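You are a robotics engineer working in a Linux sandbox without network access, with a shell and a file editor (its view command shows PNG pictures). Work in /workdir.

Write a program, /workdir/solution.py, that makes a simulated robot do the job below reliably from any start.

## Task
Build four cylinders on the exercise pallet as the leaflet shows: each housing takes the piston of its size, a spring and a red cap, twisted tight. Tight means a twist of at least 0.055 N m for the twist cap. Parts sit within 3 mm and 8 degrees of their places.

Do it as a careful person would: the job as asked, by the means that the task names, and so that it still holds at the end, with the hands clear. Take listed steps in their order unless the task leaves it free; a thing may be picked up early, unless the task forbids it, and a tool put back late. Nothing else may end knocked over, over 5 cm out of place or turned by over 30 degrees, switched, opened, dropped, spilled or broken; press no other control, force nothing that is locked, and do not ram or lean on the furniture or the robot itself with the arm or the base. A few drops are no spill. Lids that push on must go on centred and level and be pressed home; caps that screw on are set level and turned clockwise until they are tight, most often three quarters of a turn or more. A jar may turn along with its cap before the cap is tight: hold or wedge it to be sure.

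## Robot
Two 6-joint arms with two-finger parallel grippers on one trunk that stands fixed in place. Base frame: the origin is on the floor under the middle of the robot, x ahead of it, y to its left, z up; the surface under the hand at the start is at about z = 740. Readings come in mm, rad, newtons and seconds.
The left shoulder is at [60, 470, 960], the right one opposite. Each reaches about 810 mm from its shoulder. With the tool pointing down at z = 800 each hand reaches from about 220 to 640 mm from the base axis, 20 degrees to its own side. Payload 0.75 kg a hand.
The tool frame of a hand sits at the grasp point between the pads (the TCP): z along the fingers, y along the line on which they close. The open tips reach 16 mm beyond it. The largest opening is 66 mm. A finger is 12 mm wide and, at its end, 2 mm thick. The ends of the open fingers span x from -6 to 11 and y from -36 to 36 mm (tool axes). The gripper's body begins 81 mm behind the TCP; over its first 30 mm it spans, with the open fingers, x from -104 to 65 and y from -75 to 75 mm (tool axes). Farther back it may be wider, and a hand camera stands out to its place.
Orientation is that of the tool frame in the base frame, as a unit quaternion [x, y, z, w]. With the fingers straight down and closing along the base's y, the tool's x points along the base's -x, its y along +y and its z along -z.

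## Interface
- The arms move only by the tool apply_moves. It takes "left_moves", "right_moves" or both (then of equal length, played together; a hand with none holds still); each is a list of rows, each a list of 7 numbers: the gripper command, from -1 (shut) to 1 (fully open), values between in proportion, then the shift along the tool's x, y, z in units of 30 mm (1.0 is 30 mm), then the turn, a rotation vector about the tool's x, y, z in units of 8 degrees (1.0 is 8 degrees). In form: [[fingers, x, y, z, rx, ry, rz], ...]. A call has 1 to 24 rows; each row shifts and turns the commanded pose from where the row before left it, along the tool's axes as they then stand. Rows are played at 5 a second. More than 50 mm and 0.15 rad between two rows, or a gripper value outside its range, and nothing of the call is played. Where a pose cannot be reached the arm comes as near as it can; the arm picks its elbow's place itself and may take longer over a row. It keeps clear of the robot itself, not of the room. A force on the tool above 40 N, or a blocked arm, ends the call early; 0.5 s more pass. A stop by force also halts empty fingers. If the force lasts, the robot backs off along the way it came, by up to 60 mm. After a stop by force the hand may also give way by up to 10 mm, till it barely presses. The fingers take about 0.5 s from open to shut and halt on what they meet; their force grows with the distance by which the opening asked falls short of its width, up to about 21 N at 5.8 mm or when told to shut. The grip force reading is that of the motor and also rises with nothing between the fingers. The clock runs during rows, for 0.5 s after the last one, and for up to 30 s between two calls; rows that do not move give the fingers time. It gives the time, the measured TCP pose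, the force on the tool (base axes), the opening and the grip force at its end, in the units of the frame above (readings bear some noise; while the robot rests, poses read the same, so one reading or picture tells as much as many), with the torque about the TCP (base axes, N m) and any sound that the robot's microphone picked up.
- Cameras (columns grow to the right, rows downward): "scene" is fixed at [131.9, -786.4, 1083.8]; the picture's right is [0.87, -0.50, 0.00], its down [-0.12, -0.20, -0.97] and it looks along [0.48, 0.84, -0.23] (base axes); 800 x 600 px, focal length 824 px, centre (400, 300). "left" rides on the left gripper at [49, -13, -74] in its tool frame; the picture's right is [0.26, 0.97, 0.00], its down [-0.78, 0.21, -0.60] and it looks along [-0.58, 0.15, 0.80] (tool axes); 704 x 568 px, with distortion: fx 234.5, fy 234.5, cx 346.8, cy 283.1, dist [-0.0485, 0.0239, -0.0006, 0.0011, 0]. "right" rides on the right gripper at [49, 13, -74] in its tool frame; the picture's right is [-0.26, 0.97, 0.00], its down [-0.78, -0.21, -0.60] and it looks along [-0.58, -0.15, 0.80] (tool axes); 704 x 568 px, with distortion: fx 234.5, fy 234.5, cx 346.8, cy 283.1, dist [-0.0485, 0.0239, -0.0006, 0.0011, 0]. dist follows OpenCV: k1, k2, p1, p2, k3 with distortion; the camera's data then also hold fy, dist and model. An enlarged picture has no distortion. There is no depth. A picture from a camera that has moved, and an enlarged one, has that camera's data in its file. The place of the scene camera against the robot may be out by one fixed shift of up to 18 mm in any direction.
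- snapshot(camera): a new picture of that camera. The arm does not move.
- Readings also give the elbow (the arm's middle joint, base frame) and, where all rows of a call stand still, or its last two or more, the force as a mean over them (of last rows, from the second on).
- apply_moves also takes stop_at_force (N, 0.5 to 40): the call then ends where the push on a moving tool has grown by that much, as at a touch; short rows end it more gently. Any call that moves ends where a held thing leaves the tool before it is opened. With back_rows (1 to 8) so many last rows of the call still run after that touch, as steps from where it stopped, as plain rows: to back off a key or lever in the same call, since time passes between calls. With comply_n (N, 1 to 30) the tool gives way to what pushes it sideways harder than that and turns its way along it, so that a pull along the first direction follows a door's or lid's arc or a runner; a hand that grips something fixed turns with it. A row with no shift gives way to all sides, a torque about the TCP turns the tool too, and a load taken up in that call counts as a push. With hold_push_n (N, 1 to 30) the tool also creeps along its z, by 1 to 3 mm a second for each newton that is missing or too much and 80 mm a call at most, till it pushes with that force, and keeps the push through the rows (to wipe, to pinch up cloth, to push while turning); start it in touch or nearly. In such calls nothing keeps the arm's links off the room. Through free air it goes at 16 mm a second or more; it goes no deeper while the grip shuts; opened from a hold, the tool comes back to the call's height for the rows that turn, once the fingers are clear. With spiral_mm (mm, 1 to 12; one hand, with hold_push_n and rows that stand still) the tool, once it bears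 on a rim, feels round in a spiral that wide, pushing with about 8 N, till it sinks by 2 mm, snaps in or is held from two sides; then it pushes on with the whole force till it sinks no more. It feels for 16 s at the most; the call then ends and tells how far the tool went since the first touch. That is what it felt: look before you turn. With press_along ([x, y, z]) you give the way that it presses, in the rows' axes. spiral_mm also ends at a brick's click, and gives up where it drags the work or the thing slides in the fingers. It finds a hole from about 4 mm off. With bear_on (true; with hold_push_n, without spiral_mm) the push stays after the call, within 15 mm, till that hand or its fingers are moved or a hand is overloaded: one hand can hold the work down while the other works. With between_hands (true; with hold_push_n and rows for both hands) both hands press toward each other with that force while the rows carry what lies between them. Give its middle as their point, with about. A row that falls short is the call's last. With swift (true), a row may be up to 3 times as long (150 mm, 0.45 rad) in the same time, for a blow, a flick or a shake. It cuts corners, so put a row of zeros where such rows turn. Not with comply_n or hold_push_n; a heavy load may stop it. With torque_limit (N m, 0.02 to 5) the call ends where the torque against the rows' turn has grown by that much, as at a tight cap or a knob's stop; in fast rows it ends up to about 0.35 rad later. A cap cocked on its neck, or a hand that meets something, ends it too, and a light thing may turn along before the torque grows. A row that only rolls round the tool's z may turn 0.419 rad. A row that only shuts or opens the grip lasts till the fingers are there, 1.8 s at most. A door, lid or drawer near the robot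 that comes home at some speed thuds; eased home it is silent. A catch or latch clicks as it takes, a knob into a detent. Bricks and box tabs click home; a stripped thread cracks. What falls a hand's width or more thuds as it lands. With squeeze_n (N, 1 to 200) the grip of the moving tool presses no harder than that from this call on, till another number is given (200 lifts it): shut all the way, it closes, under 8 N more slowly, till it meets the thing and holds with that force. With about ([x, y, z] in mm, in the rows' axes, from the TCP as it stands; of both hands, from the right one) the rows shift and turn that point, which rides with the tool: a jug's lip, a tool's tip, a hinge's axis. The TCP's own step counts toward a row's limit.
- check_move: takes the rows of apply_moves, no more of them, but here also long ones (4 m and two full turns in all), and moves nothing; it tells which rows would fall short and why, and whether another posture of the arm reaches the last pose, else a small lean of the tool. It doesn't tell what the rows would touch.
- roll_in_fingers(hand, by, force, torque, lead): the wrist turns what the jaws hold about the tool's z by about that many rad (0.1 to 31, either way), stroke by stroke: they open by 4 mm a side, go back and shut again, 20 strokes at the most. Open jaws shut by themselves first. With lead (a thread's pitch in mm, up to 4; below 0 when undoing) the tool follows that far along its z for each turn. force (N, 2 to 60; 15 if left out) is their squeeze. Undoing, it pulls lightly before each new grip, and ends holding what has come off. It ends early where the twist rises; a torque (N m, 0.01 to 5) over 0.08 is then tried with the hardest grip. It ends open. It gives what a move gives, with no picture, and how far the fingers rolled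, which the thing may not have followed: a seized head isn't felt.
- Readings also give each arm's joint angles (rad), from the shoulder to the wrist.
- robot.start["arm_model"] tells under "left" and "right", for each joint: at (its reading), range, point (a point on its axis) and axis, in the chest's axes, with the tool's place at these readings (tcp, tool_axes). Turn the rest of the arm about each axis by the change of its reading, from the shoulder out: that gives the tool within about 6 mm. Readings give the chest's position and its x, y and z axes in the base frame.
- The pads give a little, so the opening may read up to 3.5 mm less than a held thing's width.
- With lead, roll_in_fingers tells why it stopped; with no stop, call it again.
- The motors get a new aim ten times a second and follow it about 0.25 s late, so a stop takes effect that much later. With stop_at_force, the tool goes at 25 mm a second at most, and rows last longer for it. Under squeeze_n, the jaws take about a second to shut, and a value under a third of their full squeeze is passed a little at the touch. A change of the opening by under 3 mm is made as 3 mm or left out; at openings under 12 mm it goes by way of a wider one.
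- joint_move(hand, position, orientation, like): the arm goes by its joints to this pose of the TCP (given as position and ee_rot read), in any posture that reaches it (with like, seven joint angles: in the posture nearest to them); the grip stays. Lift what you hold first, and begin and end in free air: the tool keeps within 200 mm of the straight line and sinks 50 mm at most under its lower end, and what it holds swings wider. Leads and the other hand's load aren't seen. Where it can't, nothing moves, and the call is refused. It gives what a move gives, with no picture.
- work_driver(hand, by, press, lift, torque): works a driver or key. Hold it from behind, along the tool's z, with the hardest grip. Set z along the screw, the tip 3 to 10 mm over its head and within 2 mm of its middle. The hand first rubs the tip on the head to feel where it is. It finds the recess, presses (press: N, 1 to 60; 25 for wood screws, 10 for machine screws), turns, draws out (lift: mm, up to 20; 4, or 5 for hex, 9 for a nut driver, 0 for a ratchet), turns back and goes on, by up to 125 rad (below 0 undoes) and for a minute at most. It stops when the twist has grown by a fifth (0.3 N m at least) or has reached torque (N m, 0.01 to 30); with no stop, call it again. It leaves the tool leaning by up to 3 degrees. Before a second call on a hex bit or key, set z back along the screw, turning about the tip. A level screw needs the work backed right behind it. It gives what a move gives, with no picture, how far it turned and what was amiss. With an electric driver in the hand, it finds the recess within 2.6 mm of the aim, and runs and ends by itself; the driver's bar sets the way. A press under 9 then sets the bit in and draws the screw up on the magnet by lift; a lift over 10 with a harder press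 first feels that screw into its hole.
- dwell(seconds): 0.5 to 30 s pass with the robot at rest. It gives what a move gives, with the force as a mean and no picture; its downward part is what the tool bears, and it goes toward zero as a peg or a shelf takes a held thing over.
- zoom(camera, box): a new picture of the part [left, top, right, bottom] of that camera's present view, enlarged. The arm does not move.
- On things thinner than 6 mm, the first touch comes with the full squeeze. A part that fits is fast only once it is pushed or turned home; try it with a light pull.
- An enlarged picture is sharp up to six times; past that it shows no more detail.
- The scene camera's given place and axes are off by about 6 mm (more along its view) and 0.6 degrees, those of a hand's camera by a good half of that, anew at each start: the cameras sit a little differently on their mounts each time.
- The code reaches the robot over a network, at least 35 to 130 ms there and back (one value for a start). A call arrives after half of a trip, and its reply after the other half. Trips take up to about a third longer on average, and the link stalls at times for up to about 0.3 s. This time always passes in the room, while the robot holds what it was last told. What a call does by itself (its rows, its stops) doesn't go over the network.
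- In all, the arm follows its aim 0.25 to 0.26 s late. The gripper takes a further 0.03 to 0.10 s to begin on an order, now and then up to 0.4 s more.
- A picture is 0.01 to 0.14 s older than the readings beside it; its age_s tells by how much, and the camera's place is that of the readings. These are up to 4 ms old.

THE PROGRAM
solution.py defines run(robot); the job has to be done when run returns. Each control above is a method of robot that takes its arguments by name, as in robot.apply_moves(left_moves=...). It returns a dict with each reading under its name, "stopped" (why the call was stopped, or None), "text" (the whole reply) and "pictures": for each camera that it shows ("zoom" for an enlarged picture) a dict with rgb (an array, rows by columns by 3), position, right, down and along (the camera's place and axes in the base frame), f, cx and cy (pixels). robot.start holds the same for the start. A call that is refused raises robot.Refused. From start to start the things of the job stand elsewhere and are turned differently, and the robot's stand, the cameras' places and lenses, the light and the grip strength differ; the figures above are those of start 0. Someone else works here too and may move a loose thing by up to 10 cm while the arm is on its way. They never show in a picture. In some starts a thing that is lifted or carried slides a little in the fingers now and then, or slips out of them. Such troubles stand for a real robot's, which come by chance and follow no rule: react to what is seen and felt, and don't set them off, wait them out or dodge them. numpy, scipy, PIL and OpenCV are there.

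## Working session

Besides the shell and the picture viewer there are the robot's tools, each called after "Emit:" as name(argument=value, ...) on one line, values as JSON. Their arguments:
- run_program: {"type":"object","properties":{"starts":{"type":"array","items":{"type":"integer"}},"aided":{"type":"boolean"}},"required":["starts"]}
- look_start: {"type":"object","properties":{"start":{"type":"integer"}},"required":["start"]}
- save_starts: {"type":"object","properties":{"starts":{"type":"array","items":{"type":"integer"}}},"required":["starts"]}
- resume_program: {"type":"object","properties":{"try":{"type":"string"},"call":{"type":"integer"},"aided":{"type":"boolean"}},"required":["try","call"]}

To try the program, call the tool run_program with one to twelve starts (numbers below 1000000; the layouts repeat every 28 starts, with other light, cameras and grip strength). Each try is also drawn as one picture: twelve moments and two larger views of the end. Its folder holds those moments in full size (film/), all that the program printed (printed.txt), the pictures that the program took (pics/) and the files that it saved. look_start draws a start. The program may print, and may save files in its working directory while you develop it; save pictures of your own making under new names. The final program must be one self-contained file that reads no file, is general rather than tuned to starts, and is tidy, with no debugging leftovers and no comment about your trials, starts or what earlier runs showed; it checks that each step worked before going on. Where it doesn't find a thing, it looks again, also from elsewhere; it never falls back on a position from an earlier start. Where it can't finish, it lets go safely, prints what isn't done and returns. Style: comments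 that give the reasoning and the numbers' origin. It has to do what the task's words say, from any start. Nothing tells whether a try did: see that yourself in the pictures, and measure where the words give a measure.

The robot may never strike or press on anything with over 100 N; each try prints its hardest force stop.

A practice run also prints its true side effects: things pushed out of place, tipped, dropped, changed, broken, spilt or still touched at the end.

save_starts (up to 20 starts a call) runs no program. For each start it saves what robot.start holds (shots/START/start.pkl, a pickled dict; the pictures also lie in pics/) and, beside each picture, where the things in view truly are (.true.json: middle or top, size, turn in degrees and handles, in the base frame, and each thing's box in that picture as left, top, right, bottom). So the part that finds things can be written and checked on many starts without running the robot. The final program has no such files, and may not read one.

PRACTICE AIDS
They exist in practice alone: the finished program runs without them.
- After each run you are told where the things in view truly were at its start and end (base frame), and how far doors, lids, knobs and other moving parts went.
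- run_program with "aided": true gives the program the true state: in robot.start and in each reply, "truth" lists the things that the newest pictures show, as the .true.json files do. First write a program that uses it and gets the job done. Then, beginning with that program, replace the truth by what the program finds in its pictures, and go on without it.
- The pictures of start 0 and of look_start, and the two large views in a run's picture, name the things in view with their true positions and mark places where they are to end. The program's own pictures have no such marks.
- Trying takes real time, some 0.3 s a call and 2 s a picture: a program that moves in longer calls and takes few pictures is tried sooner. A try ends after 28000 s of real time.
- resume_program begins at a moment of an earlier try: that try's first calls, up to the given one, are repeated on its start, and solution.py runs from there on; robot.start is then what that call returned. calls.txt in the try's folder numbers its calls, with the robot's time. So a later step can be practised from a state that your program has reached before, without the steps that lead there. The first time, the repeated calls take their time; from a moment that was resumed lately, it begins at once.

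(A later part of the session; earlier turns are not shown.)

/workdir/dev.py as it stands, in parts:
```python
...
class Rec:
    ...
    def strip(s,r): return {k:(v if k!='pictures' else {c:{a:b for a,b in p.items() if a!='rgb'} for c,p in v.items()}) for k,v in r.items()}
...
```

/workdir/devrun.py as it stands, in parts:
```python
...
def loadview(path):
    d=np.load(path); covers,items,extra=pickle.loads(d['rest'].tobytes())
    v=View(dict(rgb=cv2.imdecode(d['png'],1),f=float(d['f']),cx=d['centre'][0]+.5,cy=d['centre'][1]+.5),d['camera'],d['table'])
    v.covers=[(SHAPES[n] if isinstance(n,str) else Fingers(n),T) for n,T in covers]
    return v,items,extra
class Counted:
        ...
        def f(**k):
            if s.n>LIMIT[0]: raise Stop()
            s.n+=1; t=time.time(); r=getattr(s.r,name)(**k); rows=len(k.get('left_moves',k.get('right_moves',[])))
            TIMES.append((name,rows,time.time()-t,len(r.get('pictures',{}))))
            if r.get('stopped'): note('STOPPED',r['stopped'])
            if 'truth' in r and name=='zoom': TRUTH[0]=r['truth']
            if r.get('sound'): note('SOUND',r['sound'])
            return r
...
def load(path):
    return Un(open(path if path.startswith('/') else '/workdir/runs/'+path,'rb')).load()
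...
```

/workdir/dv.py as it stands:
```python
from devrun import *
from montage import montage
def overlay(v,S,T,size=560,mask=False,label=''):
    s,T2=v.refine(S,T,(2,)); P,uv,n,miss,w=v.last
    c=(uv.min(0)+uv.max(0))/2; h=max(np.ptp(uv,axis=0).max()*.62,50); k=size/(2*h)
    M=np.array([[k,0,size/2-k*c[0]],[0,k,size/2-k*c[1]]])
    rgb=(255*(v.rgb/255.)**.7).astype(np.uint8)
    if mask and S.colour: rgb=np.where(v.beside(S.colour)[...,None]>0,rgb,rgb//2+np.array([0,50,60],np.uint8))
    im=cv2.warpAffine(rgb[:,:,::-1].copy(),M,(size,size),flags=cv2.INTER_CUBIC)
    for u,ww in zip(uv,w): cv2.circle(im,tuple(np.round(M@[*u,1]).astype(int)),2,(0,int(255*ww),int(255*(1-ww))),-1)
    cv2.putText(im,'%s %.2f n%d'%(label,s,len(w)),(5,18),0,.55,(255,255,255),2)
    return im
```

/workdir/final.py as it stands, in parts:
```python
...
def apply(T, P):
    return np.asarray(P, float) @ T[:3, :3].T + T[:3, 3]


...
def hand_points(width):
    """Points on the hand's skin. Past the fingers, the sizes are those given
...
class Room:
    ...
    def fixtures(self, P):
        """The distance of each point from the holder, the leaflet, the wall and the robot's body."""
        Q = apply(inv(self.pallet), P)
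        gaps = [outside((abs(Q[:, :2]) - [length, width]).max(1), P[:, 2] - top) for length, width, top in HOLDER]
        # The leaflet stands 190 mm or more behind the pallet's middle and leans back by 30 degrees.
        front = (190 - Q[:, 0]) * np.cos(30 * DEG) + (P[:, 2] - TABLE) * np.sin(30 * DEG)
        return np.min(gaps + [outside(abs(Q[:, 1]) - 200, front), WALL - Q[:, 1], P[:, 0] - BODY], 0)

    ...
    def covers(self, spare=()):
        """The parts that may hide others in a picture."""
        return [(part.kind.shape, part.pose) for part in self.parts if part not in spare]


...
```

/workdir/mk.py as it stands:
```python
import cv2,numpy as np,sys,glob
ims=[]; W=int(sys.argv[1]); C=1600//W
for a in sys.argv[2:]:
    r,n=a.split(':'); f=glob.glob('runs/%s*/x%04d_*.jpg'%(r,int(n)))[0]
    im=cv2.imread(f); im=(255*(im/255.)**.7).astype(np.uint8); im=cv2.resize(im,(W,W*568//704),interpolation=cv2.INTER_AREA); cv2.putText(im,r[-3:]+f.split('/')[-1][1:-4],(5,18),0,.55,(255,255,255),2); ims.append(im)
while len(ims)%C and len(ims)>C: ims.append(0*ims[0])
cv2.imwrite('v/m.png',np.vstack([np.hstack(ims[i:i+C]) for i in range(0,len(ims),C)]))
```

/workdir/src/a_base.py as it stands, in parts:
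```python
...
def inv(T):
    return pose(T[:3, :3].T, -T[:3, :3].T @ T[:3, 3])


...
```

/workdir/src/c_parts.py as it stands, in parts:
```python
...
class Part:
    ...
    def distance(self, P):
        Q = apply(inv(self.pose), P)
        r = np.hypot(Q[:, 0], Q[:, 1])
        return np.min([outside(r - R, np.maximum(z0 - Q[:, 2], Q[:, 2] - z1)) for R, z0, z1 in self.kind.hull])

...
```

View /workdir/v/m.png

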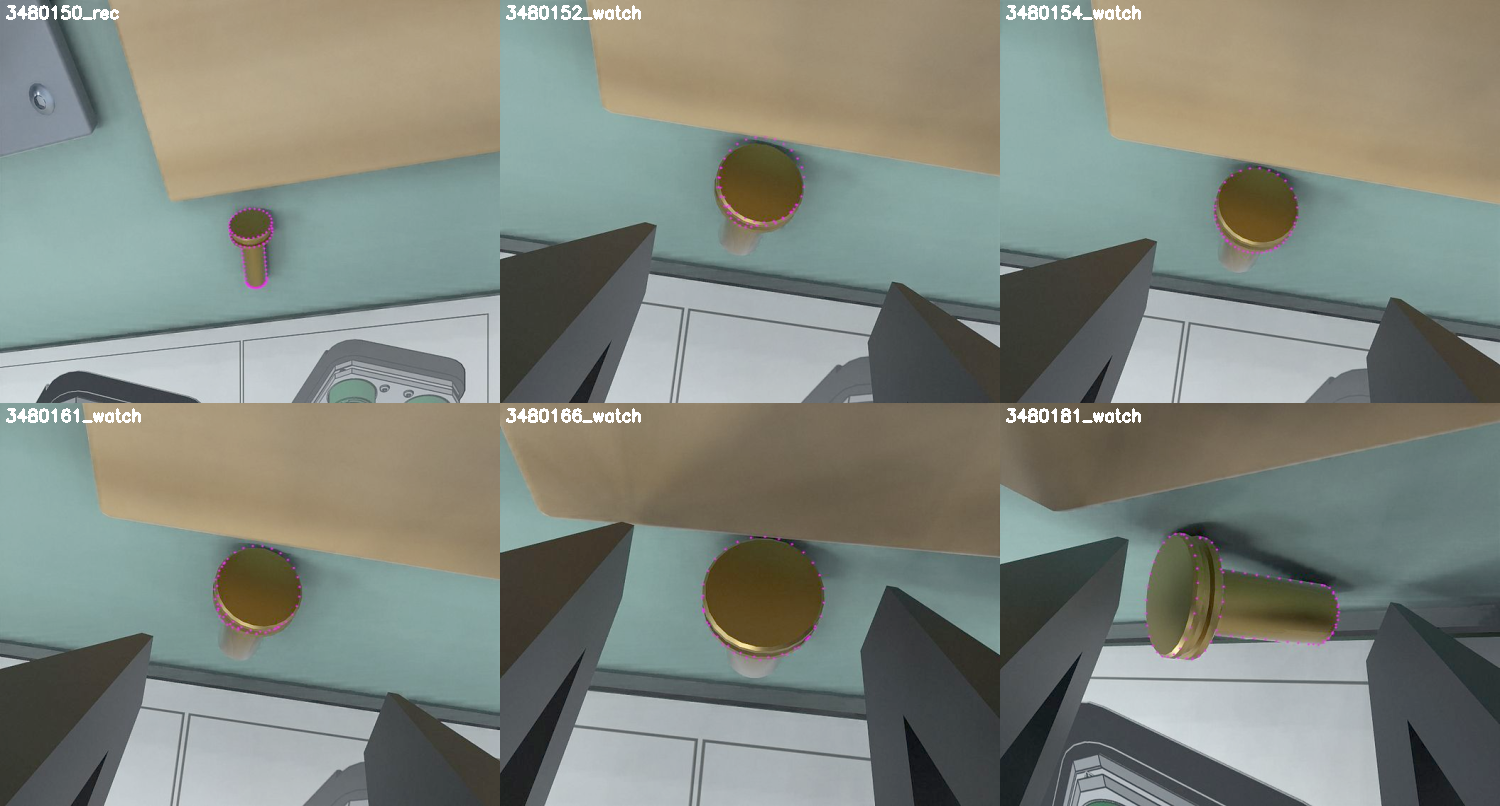

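```bash
cd /workdir && awk '{n=substr($1,2)+0; if(n>=174&&n<=330)print}' runs/066_start348/log.txt | grep -v "recognise [a-z ]* 0\.[0-4]" | cut -c1-150 | tr -s ' ' | head -120; ls runs/066_start348/film | head -20
```

```text
#174 recognise brass piston 0.83 [684. 133.1 747.8] tilt 101.32 low 741.25 out True
#174 grasp left cost 40.04 lean 45.00 pitch 112.78 way [ 0.6 -0.1 -1. ] span 25 open 36
#174 travel left [660.8 161.3 785.8] lift 0 rows 11 q [-0.4 0.9 1.1 -0.8 0.5 1.1]
#176 watch brass piston 0.74 moved [-0.7 0.7 -0. ] tilt 100.68 low 740.10
#179 home [ 0.3 -0.6 -1.6]
#180 home [ 0.2 0.7 -0.7]
#181 watch brass piston 0.68 moved [-0.3 -0.1 -0.6] tilt 100.04 low 739.60
#182 shut miss [ 0.8 0.6 -0.1] w 23.40
#183 travel left [347.4 44.9 770.1] lift 0.15 rows 21 q [-1. 0.8 1.3 0. 1.1 -1. ]
#184 STOPPED stopped in row 10 (left hand): the held thing left the tool; the commanded pose is now the measured one
#184 MISHAP stopped in row 10 (left hand): the held thing left the tool; the commanded pose is now the measured one
#186 travel left [542.6 60.5 905.7] lift 0 rows 6 q [-0.7 1. 0.5 0. 1.4 -0. ]
#188 travel left [542.6 60.5 905.7] lift 0 rows 2 q [-0.7 1. 0.5 0. 1.4 -0. ]
#190 travel left [473.6 51.6 906.9] lift 0 rows 4 q [-0.8 0.8 0.8 0. 1.4 -0. ]
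#192 travel left [551.2 122.1 906.9] lift 0 rows 5 q [-0.6 0.9 0.7 0. 1.4 -0. ]
#194 travel left [330. 329. 900.] lift 0 rows 14 q [-0.5 -0.1 2.1 0. 1.1 -0.5]
#195 travel right [540.6 -59.4 907.9] lift 0 rows 15 q [ 0.7 1. 0.5 0. 1.4 -0.1]
#198 recognise red cap 0.85 [ 616.1 -136.7 762.5] tilt 0.36 low 758.43 out True
#198 travel right [ 330. -329. 900.] lift 0 rows 15 q [ 0.5 -0.1 2.1 0. 1. 0.4]
#199 travel left [590.9 75.6 900. ] lift 0 rows 14 q [-0.6 0.9 0.7 0. 1.1 -0. ]
#201 travel left [330. 329. 900.] lift 0 rows 14 q [-0.5 -0.1 2.1 0. 1.1 -0.5]
#202 travel right [611.2 -26.9 890.3] lift 0 rows 15 q [ 0.7 1. 0.6 0. 0.9 -0.1]
#205 recognise brass piston 0.75 [692.7 120.9 746.7] tilt 99.34 low 740.37 out True
#205 travel right [ 330. -329. 900.] lift 0 rows 15 q [ 0.5 -0.1 2.1 0. 1. 0.4]
#206 travel left [648.5 159.9 895.5] lift 0 rows 14 q [-0.5 0.8 0.9 -0. 0.9 -0. ]
#210 recognise brass piston 0.71 [700.6 117.4 731.6] tilt 92.12 low 724.41 out True
#211 GONE brass piston [693. 121.3 746.3]
#211 travel left [648.5 159.9 895.5] lift 0 rows 2 q [-0.5 0.8 0.9 -0. 0.9 -0. ]
#213 travel left [591.9 149.1 903.5] lift 0 rows 4 q [-0.5 0.8 0.9 0. 1.1 -0. ]
#216 recognise brass piston 0.70 [694. 121.9 745.4] tilt 98.05 low 738.89 out True
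#216 travel left [648.6 160.8 895.5] lift 0 rows 4 q [-0.5 0.8 0.9 -0. 0.9 -0. ]
#219 recognise brass piston 0.69 [699.2 118.4 735.6] tilt 95.01 low 728.62 out True
#219 grasp left cost 46.36 lean 45.00 pitch 98.49 way [ 0.6 -0.1 -1. ] span 25 open 36
#219 travel left [669.7 125.3 785.8] lift 0 rows 7 q [-0.5 1. 1.1 -0.1 0.3 0.1]
#221 watch brass piston 0.68 moved [ 0.4 0.3 -0.9] tilt 101.94 low 739.41
#223 home [ 1.6 -3.9 2.8]
#224 home [ 0.4 -0.7 2.4]
#225 home [ 0.7 -0.4 2.4]
#226 home [1.5 0.3 2.4]
#227 home [ 1.1 -0.6 2.5]
#228 home [ 0.7 -0.3 2.4]
#229 home [1.1 0.4 2.7]
#230 watch brass piston 0.56 moved [-1. 0. 0.2] tilt 101.51 low 739.66
#231 home [1.1 0.9 2.4]
#232 home [1.4 0.5 2.3]
#233 home [1.2 0. 2. ]
#234 home [0.4 0.4 2.1]
#235 home [ 0.6 -0.1 2.1]
#236 home [ 0.4 -0.1 2.2]
#237 home [1.5 0.5 2.3]
#238 watch brass piston 0.56 moved [ 1.6 -0.8 -0.6] tilt 100.46 low 739.28
#239 home [0.1 0.1 2.6]
#240 home [0. 0.4 2.7]
#241 home [ 1.8 -0.1 2.8]
#242 home [0.7 0.1 2.8]
#243 home [ 1.1 -0.1 3. ]
#244 home [ 1.1 -0. 2.8]
#245 home [ 1. -1. 2.8]
#246 watch brass piston 0.57 moved [-0.4 0.1 -0. ] tilt 100.34 low 739.26
#246 MISHAP the hand did not get to the brass piston
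#248 travel left [648.5 159.9 895.5] lift 0 rows 6 q [-0.5 0.8 0.9 -0. 0.9 -0. ]
#251 recognise brass piston 0.68 [699.7 118.1 735.1] tilt 95.07 low 728.28 out True
#251 travel left [647.8 160.6 895.5] lift 0 rows 2 q [-0.5 0.8 0.9 -0. 0.9 -0. ]
#254 recognise brass piston 0.70 [700. 117.7 734.8] tilt 94.79 low 727.95 out True
#254 GONE brass piston [692.4 122.1 746.8]
#254 travel left [647.8 160.6 895.5] lift 0 rows 2 q [-0.5 0.8 0.9 -0. 0.9 -0. ]
#256 travel left [591.2 149.9 903.5] lift 0 rows 3 q [-0.5 0.8 0.9 0. 1.1 -0. ]
#259 recognise brass piston 0.69 [693.9 121.8 745.6] tilt 98.20 low 739.08 out True
#259 travel left [648.6 160.6 895.5] lift 0 rows 4 q [-0.5 0.8 0.9 -0. 0.9 -0. ]
#262 recognise brass piston 0.70 [699.7 117.8 734.9] tilt 94.41 low 728.04 out True
#262 grasp left cost 47.74 lean 45.00 pitch 103.00 way [ 0.3 -0.1 -1. ] span 25 open 32
#262 travel left [663.1 144.9 785.8] lift 0 rows 35 q [-0.4 0.9 1.2 -0.5 0.3 -2.5]
#265 watch brass piston 0.73 moved [ 0.2 0.6 -0.3] tilt 101.57 low 740.01
#266 LAG left 3.49 0.11
#266 MISHAP the arm fell short
#269 travel left [647.8 160.6 895.5] lift 0 rows 34 q [-0.5 0.8 0.9 -0. 0.9 -0. ]
#273 recognise brass piston 0.68 [700. 117.9 734.7] tilt 94.90 low 727.84 out True
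#273 travel left [647.8 160.6 895.5] lift 0 rows 2 q [-0.5 0.8 0.9 -0. 0.9 -0. ]
#275 travel left [591.2 149.9 903.5] lift 0 rows 3 q [-0.5 0.8 0.9 0. 1.1 -0. ]
#277 travel left [655.8 221.6 900. ] lift 0 rows 5 q [-0.4 0.8 0.9 0. 1. -0. ]
#280 travel left [641.2 100.7 890. ] lift 0 rows 6 q [-0.6 0.9 0.8 -0. 0.8 -0. ]
#282 travel left [695.4 169. 883.4] lift 0 rows 4 q [-0.4 0.9 0.9 -0. 0.7 -0. ]
#285 travel left [330. 329. 900.] lift 0 rows 15 q [-0.5 -0.1 2.1 0. 1.1 -0.5]
#286 travel right [611.2 -26.9 890.3] lift 0 rows 15 q [ 0.7 1. 0.6 0. 0.9 -0.1]
#289 recognise brass piston 0.73 [692.7 120.6 746.9] tilt 99.38 low 740.55 out True
#289 travel right [ 330. -329. 900.] lift 0 rows 15 q [ 0.5 -0.1 2.1 0. 1. 0.4]
#290 travel left [648.6 159.8 895.5] lift 0 rows 14 q [-0.5 0.8 0.9 -0. 0.9 -0. ]
#293 recognise brass piston 0.71 [701.5 116.4 732.5] tilt 91.27 low 725.11 out True
#293 GONE brass piston [693.2 121.2 746.3]
#293 travel left [648.6 159.8 895.5] lift 0 rows 2 q [-0.5 0.8 0.9 -0. 0.9 -0. ]
#295 travel left [592.1 149. 903.5] lift 0 rows 3 q [-0.5 0.8 0.9 0. 1.1 -0. ]
#297 travel left [656.6 220.7 900. ] lift 0 rows 5 q [-0.4 0.8 0.9 0. 1. -0. ]
#299 travel left [642. 99.8 890. ] lift 0 rows 6 q [-0.6 0.9 0.8 -0. 0.8 -0. ]
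#301 travel left [696.2 168.1 883.4] lift 0 rows 4 q [-0.4 0.9 0.8 -0. 0.7 -0. ]
#303 travel left [627.8 266.7 906.9] lift 0 rows 8 q [-0.3 0.9 0.7 0. 1.4 -0. ]
#305 travel left [469.5 267.3 906.9] lift 0 rows 10 q [-0.5 0.3 1.7 0. 1. -0. ]
#307 travel left [624.9 415.8 906.9] lift 0 rows 9 q [-0.1 0.7 1. 0. 1.3 -0. ]
#309 travel left [330. 329. 900.] lift 0 rows 12 q [-0.5 -0.1 2.1 0. 1.1 -0.5]
#310 travel right [ 612.8 -211.6 907.9] lift 0 rows 13 q [ 0.4 0.8 0.8 0. 1.3 -0.1]
#313 recognise red cap 0.81 [ 612.6 -276. 762.6] tilt 0.65 low 758.38 out True
#314 recognise red cap 0.81 [ 613.9 -206.2 762.1] tilt 1.16 low 757.79 out True
#315 recognise black spring 0.89 [ 668.8 -175.1 755.9] tilt 0.14 low 747.12 out True
#315 travel right [356.2 16.1 909.5] lift 0 rows 13 q [ 1. 0.7 1. 0. 1.3 -0.1]
#317 travel right [ 330. -329. 900.] lift 0 rows 13 q [ 0.5 -0.1 2.1 0. 1. 0.4]
#318 travel left [352.8 227.2 906.9] lift 0 rows 10 q [-0.7 0.1 2. 0. 0.9 0. ]
#318 snapshot 47 rows 0 time 48.77
#318 apply_moves 190 rows 1536 time 260.39
#318 zoom 80 rows 0 time 88.06
#318 joint_move 1 rows 0 time 0.26
#318 cpu 109.45
00_0s.png
01_24s.png
02_52s.png
03_82s.png
04_104s.png
05_131s.png
06_182s.png
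07_227s.png
08_283s.png
09_368s.png
10_457s.png
11_548s.png
```

```bash
cd /workdir && python3 mk.py 500 066_start348:187 066_start348:210 066_start348:216 066_start348:230 066_start348:247 066_start348:265 2>&1; ls runs/066_start348/x01[89]* runs/066_start348/x02[0-6]*.jpg | grep jpg | xargs -n1 basename | tr '\n' ' '; sed -n '184p;222p;230p;246p;263,268p' runs/066_start348/calls.txt | cut -c1-200
```

```text
Traceback (most recent call last):
  File "/workdir/mk.py", line 4, in <module>
    r,n=a.split(':'); f=glob.glob('runs/%s*/x%04d_*.jpg'%(r,int(n)))[0]
                        ~~~~~~~~~~~~~~~~~~~~~~~~~~~~~~~~~~~~~~~~~~~~^^^
IndexError: list index out of range
x0181_watch.jpg x0188_scan.jpg x0190_scan.jpg x0192_scan.jpg x0194_scan.jpg x0197_scan.jpg x0198_rec.jpg x0201_scan.jpg x0204_scan.jpg x0205_rec.jpg x0208_scan.jpg x0209_rec.jpg x0210_rec.jpg x0211_rec.jpg x0213_scan.jpg x0215_scan.jpg x0216_rec.jpg x0218_scan.jpg x0219_rec.jpg x0221_watch.jpg x0230_watch.jpg x0238_watch.jpg x0246_watch.jpg x0250_scan.jpg x0251_rec.jpg x0253_scan.jpg x0254_rec.jpg x0256_scan.jpg x0258_scan.jpg x0259_rec.jpg x0261_scan.jpg x0262_rec.jpg x0265_watch.jpg 184 305.8 s apply_moves
222 376.7 s apply_moves
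230 392.6 s zoom
246 426.6 s zoom
263 457.4 s apply_moves
264 460.4 s apply_moves
265 460.5 s zoom
266 462.2 s apply_moves
267 465.0 s apply_moves
268 467.4 s apply_moves
```

```bash
cd /workdir && python3 mk.py 530 066_start348:188 066_start348:210 066_start348:216 066_start348:230 066_start348:253 066_start348:265 && python3 - <<'E'
import cv2,numpy as np
m=cv2.imread('/workdir/v/m.png')
fs=['08_283s','09_368s','10_457s']
r=np.hstack([cv2.resize(cv2.imread(f'/workdir/runs/066_start348/film/{f}.png'),(530,398)) for f in fs])
cv2.imwrite('/workdir/v/m.png',np.vstack([m,r]))
E
```

```text
(no output)
```

View /workdir/v/m.png

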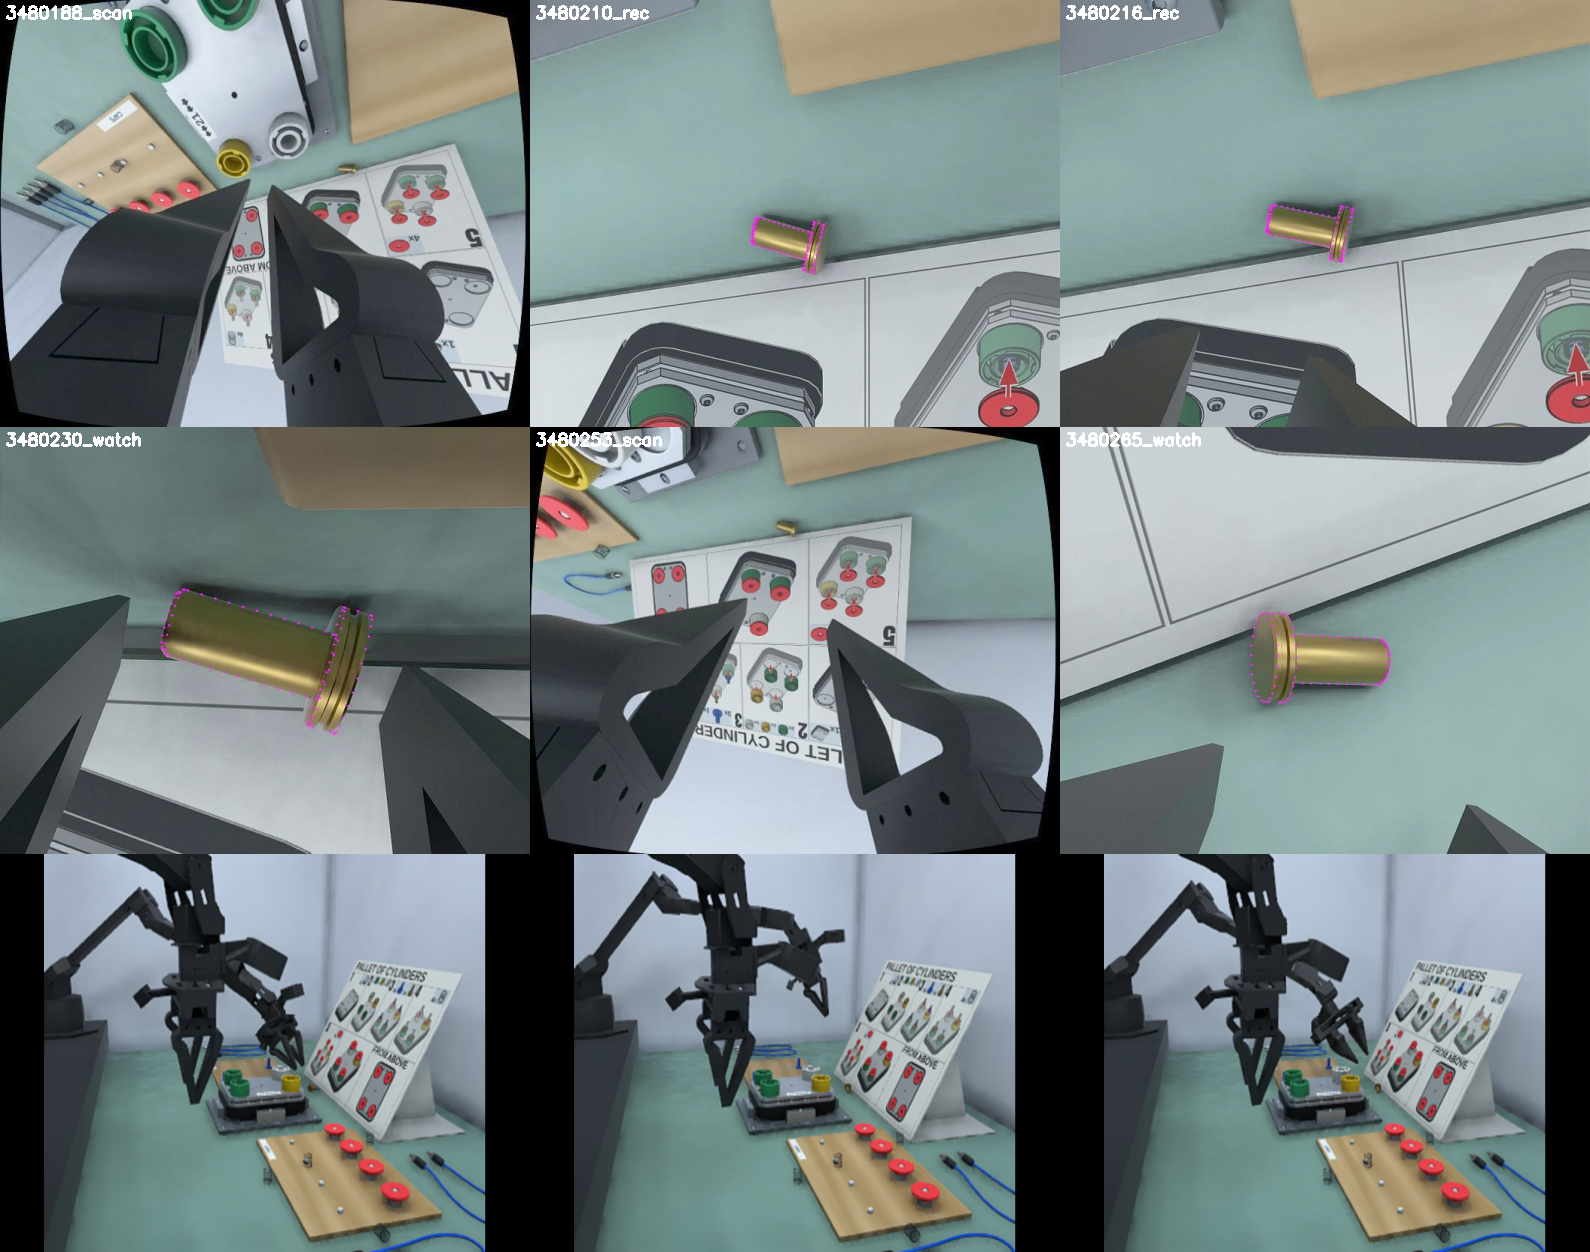

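```bash
cd /workdir && cat > t90.py <<'E'
from devrun import *
job=load('066_start348/ck_1_far_left.pkl'); room=job.room
for n in ('x0181_watch','x0221_watch','x0230_watch','x0238_watch','x0246_watch'):
    v,items,extra=loadview(f'runs/066_start348/{n}.npz'); H=v.covers[0][1]
    hp=hand_points(36); P=apply(H,hp); part=room.built['far left'][0]
    d=np.array([part.distance(p[None]) for p in P]); f=room.fixtures(P)
    print(n,H[:3,3],'housing',d.min().round(1),hp[d.argmin()],'fix',f.min().round(1),hp[f.argmin()], 'housing in hand',apply(inv(H),part.middle), 'axis',H[2,:3].round(2))
    S=apply(inv(H),apply(part.pose,part.kind.skin)); print('   skin range',S.min(0),S.max(0))
E
python3 t90.py; ls runs/066_start348/*.png; grep -i "silver\|housing" runs/066_start348/*.txt | grep -v "^runs/066_start348/log\|printed" | head
```

```text
x0181_watch [686.2 131.8 744.6] housing 38.2 [-33. -78. -94.] fix 9.3 [-5.  19.7  0. ] housing in hand [ -27.5 -126.   -55.5] axis [-0.7  0.  -0.7]
   skin range [ -50.4 -146.2  -78.5] [  -4.5 -105.8  -32.6]
x0221_watch [668.1 124.  783.8] housing 26.7 [ 28. -78. -94.] fix 21.3 [ 12.  -36.3 -36. ] housing in hand [ 23.1 -96.8 -47.7] axis [-0.7  0.  -0.7]
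   skin range [   0.2 -116.7  -70.6] [ 46.1 -76.9 -24.8]
x0230_watch [696.3 121.2 747.2] housing 5.6 [ 28. -78. -94.] fix -8.2 [ 28. -78. -94.] housing in hand [  13.8  -93.4 -107.8] axis [-0.7  0.1 -0.7]
   skin range [  -9.  -114.4 -130.9] [ 36.6 -72.3 -84.6]
x0238_watch [695.7 121.1 746.9] housing 6.2 [ 28. -78. -94.] fix -9.7 [ 28. -78. -94.] housing in hand [  13.9  -92.3 -108.1] axis [-0.7  0.1 -0.7]
   skin range [  -8.7 -113.1 -131.3] [ 36.5 -71.4 -84.9]
x0246_watch [696.2 119.3 746.8] housing 6.2 [  28.  -78. -127.] fix -10.2 [ 28. -78. -94.] housing in hand [  14.6  -91.3 -108.6] axis [-0.8  0.1 -0.7]
   skin range [  -7.8 -111.9 -131.9] [ 37.1 -70.6 -85.3]
runs/066_start348/film.png
```

```bash
cd /workdir && cp -r src src_bak_066 && cat t89.py | head -30; python3 - <<'E'
import glob,re,collections
# how often does home_in use up all 7 tries?
c=collections.Counter()
for f in glob.glob('/workdir/runs/06[46]_*/log.txt'):
    n=0
    for l in open(f):
        if ' home [' in l: n+=1
        else:
            if n: c[n]+=1; 
            if n>=6: print(f.split('/')[-2],n,l.strip()[:70])
            n=0
print(sorted(c.items()))
E
```

```text
from dv import *
import re
R=[]
for d in sorted(glob.glob('runs/06[0246]_*')+glob.glob('runs/054_*')):
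    for l in open(d+'/log.txt'):
        m=re.match(r'#(\d+) +recognise (\w+ \w+) ([\d.]+) ',l)
        if m and m.group(2)!='black spring' and float(m.group(3))>=0.5 and (m.group(2)=='silver housing' or 'out False' in l):
            f=d+'/x%04d_rec.npz'%int(m.group(1))
            if not os.path.exists(f): continue
            v,items,_=loadview(f); k=KIND[m.group(2)]; part=Part(k,items[0][1])
            reach=norm(k.skin-k.middle,axis=1).max()+2
            P=apply(pose(swing(UP,v.eye-part.middle),part.middle),ring(reach,0)[:,:3]); P=P[v.shows(P)]
            c=v.sample(v.rgb,v.pixel(P)[None]); B=apply(part.pose,k.body); B=B[v.shows(B)]; b=v.sample(v.rgb,v.pixel(B)[None])
            R.append((round(colours(c,v.table,1)[k.shape.colour].mean(),2),round(colours(c,v.table,.7)[k.shape.colour].mean(),2),round(colours(b,v.table,1)[k.shape.colour].mean(),2),float(m.group(3)),k.name[:3],d[5:8]+'_'+d[-3:],m.group(1),np.round(part.middle).astype(int).tolist()))
print(len(R))
for r in sorted(R,reverse=True):
    if r[1]>0.33: print(*r)
print(np.percentile([r[2] for r in R],[0,2,10,50]))
066_start348 7 #230   watch brass piston 0.56 moved [-1.   0.   0.2] tilt 101.51 low 
066_start348 7 #238   watch brass piston 0.56 moved [ 1.6 -0.8 -0.6] tilt 100.46 low 
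066_start348 7 #246   watch brass piston 0.57 moved [-0.4  0.1 -0. ] tilt 100.34 low 
066_start350 7 #528     lower [-1.3 -1.  29.7] push 0.00
064_start322 6 #339     lower [-3.1 -0.1 27. ] push 0.00
064_start316 6 #304     lower [-1.5 -0.3 26.6] push 0.00
064_start316 7 #457     lower [-1.2 -0.7 30.9] push 0.00
064_start316 6 #564     lower [-2.9 -0.4 28.1] push 0.00
064_start323 7 #807     lower [-2.5 -0.2 28.5] push 0.00
[(1, 785), (2, 186), (3, 75), (4, 13), (5, 9), (6, 3), (7, 6)]
```

```bash
cd /workdir && cat src/g_calibration.py
```

```text
from f_finding import *  # DEV
# ---------------------------------------------------------------- calibration
# The readings are degrees away from the truth. The errors behave like fixed
# offsets of the joints, so a few looks at the pallet find them for this start.


class Unfinished(Exception):
    """The job cannot go on."""


def viewpoint(arm, p):
    """A pose from which the camera looks down on p from 240 mm, clear of the fingers."""
    for lean in range(10, 50, 5):
        R = leaning(arm.bearing(p), lean * DEG)
        H = pose(R, p - R @ (arm.mount()[:3, 3] + 240 * about_y(-7 * DEG)[:, 2]))
        if arm.reaches(H) and apply(H, hand_points(66))[:, 0].min() > BODY:
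            return H
    return None


def sweep(arm, H):
    arm.follow(arm.arc(arm.joints(H)))


def see_own_fingers(arm):
    """Find where the camera sits against the fingertips."""
    offsets = []
    for opening in (20, 40, 30, 50):
        arm.fingers(opening)
        view = arm.look(arm.hand[:3, 3], 52)
        view.covers = []
        guesses = view.at_depths([arm.hand], np.zeros(3), np.arange(-12, 13, 2))
        score, T = view.find(Fingers(arm.width), guesses, 15, 0.4)
        note("fingers", arm.side, score, (inv(arm.hand) @ T)[:3, 3])  # DEV
        if score > 0.5:
            offsets.append((inv(arm.hand) @ T)[:3, 3])
        if len(offsets) == 2:
            arm.given_mount = shifted(arm.given_mount, -np.mean(offsets, 0))
            return arm.fingers(66)
    raise Unfinished(f"the {arm.side} camera does not show its fingers")


def see_table(arm):
    """Take the colour of the bare table under the hand."""
    ground = Ground(arm.look(), np.array([*arm.hand[:2, 3], TABLE]), 60)
    arm.table = np.median(ground.rgb[ground.seen], 0)


def seek_pallet(view, places):
    """Fit the pallet near one of these places, allowing for an arm that is not yet calibrated."""
    def fit(p, reach):
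        guesses = [G for turn in range(-9, 10, 3) for G in tipped(pose(about_z(turn * DEG), p), np.zeros(3), ((0, 1), (4, 4)))]
        score, T = view.find(PALLET, view.at_depths(guesses, np.zeros(3), (-14, -7, 0, 7, 14)), reach, 1.5, keep=8)
        # Two pockets alone would also fit one row further on, so most of the plate must show.
        return score * min(1, view.shows(apply(T, PALLET.top[:, :3])).mean() / 0.8), T

    score, T = max((fit(p, 45) for p in places), key=SCORE)
    # Away from where a search began the perspective is another, so it begins anew where it ended.
    again = fit(view.eye + (T[:3, 3] - view.eye) * (PLATE - view.eye[2]) / (T[2, 3] - view.eye[2]), 15)
    return max((score, T), again, key=SCORE)


def find_pallet(arm):
    """Look down on the table in front of the trunk, from the middle outward.
    Gives the picture that shows the pallet, and its pose."""
    for x, y in itertools.product((520, 420, 620), (40, 150, -70)):
        H = viewpoint(arm, np.array([x, y, TABLE + 25]))
        if H is not None:
            sweep(arm, H)
            view = arm.look([x, y, PLATE], 150)
            score, T = seek_pallet(view, [np.array([x, y + dy, PLATE]) for dy in (0, 50, -50)])
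            note("pallet", score, T[:3, 3], rotvec(T[:3, :3]) / DEG)  # DEV
            if score > 0.55:
                return view, T
    raise Unfinished(f"the {arm.side} camera did not find the pallet")


def adjust(arms, sightings, pallet):
    """Choose both arms' errors and the pallet's place so that all sightings
    (arm, joints, pallet in the camera's frame) agree. Gives the pallet's pose."""
    spread = np.r_[[3 * DEG] * 3, [6 * DEG] * 3, [DEG] * 3, [3.0] * 3]  # of the errors, weighed against 1 mm

    def pallet_at(x):
        return pose(about_z(x[26]), [x[24], x[25], PLATE])

    def misses(x):
        out = [x[:12] / spread, x[12:24] / spread]
        for arm, q, seen in sightings:
            errors = x[12 * arms.index(arm):][:12]
            H = arm.hand_at(q, errors)
            off = pallet_at(x) @ inv(H @ arm.mount(errors) @ seen)
            out += [apply(off, H[:3, 3]) - H[:3, 3], 2.5 * rotvec(off[:3, :3]) / DEG]
        return np.concatenate(out)

    start = np.r_[arms[0].errors, arms[1].errors, pallet[:2, 3], np.arctan2(pallet[1, 0], pallet[0, 0])]
    fit = least_squares(misses, start, loss="soft_l1", x_scale="jac")
    arms[0].errors, arms[1].errors = fit.x[:12], fit.x[12:24]
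    adjust.rms = np.sqrt(np.mean(fit.fun[24:] ** 2))  # DEV
    return pallet_at(fit.x)


def calibrate(arms):
    """Gives the pallet's pose. The first arm ends at home, the second over the pallet."""
    for arm in arms:
        sweep(arm, arm.home)
        see_table(arm)
        see_own_fingers(arm)
    sightings = []
    for arm in arms:
        view, T = find_pallet(arm)
        sightings.append((arm, arm.q, inv(view.camera) @ T))
        pallet, count = adjust(arms, sightings, T), 0
        # Turn, lean and roll in degrees, and height: each works other joints.
        for turn, lean, roll, height in ((0, 25, 35, 70), (0, 25, -35, 70), (-30, 42, 0, 60), (30, 42, 0, 60),
                                         (0, 30, 0, 60), (15, 35, 15, 80), (-15, 35, -15, 80)):
            R = leaning(arm.bearing(pallet[:3, 3]) + turn * DEG, lean * DEG, roll * DEG)
            H = pose(R, pallet[:3, 3] - R @ [15, 0, height / np.cos(lean * DEG)])
            if count < 4 and arm.reaches(H):
                sweep(arm, H)
                view = arm.look(pallet[:3, 3], 100)
                score, T = view.find(PALLET, [pallet], 15, 1.0)
                if score < 0.65:
                    score, T = seek_pallet(view, [pallet[:3, 3]])
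                note("pallet", arm.side, score, T[:3, 3], rotvec(T[:3, :3]) / DEG)  # DEV
                if score > 0.55:
                    sightings.append((arm, arm.q, inv(view.camera) @ T))
                    pallet, count = adjust(arms, sightings, pallet), count + 1
        if count < 3:
            raise Unfinished(f"the {arm.side} camera did not make out the pallet")
        if arm is arms[0]:
            sweep(arm, arm.home)
    note("calibrated", adjust.rms, pallet[:3, 3], np.arctan2(pallet[1, 0], pallet[0, 0]) / DEG, [a.errors[:9] / DEG for a in arms])  # DEV
    return pallet
```

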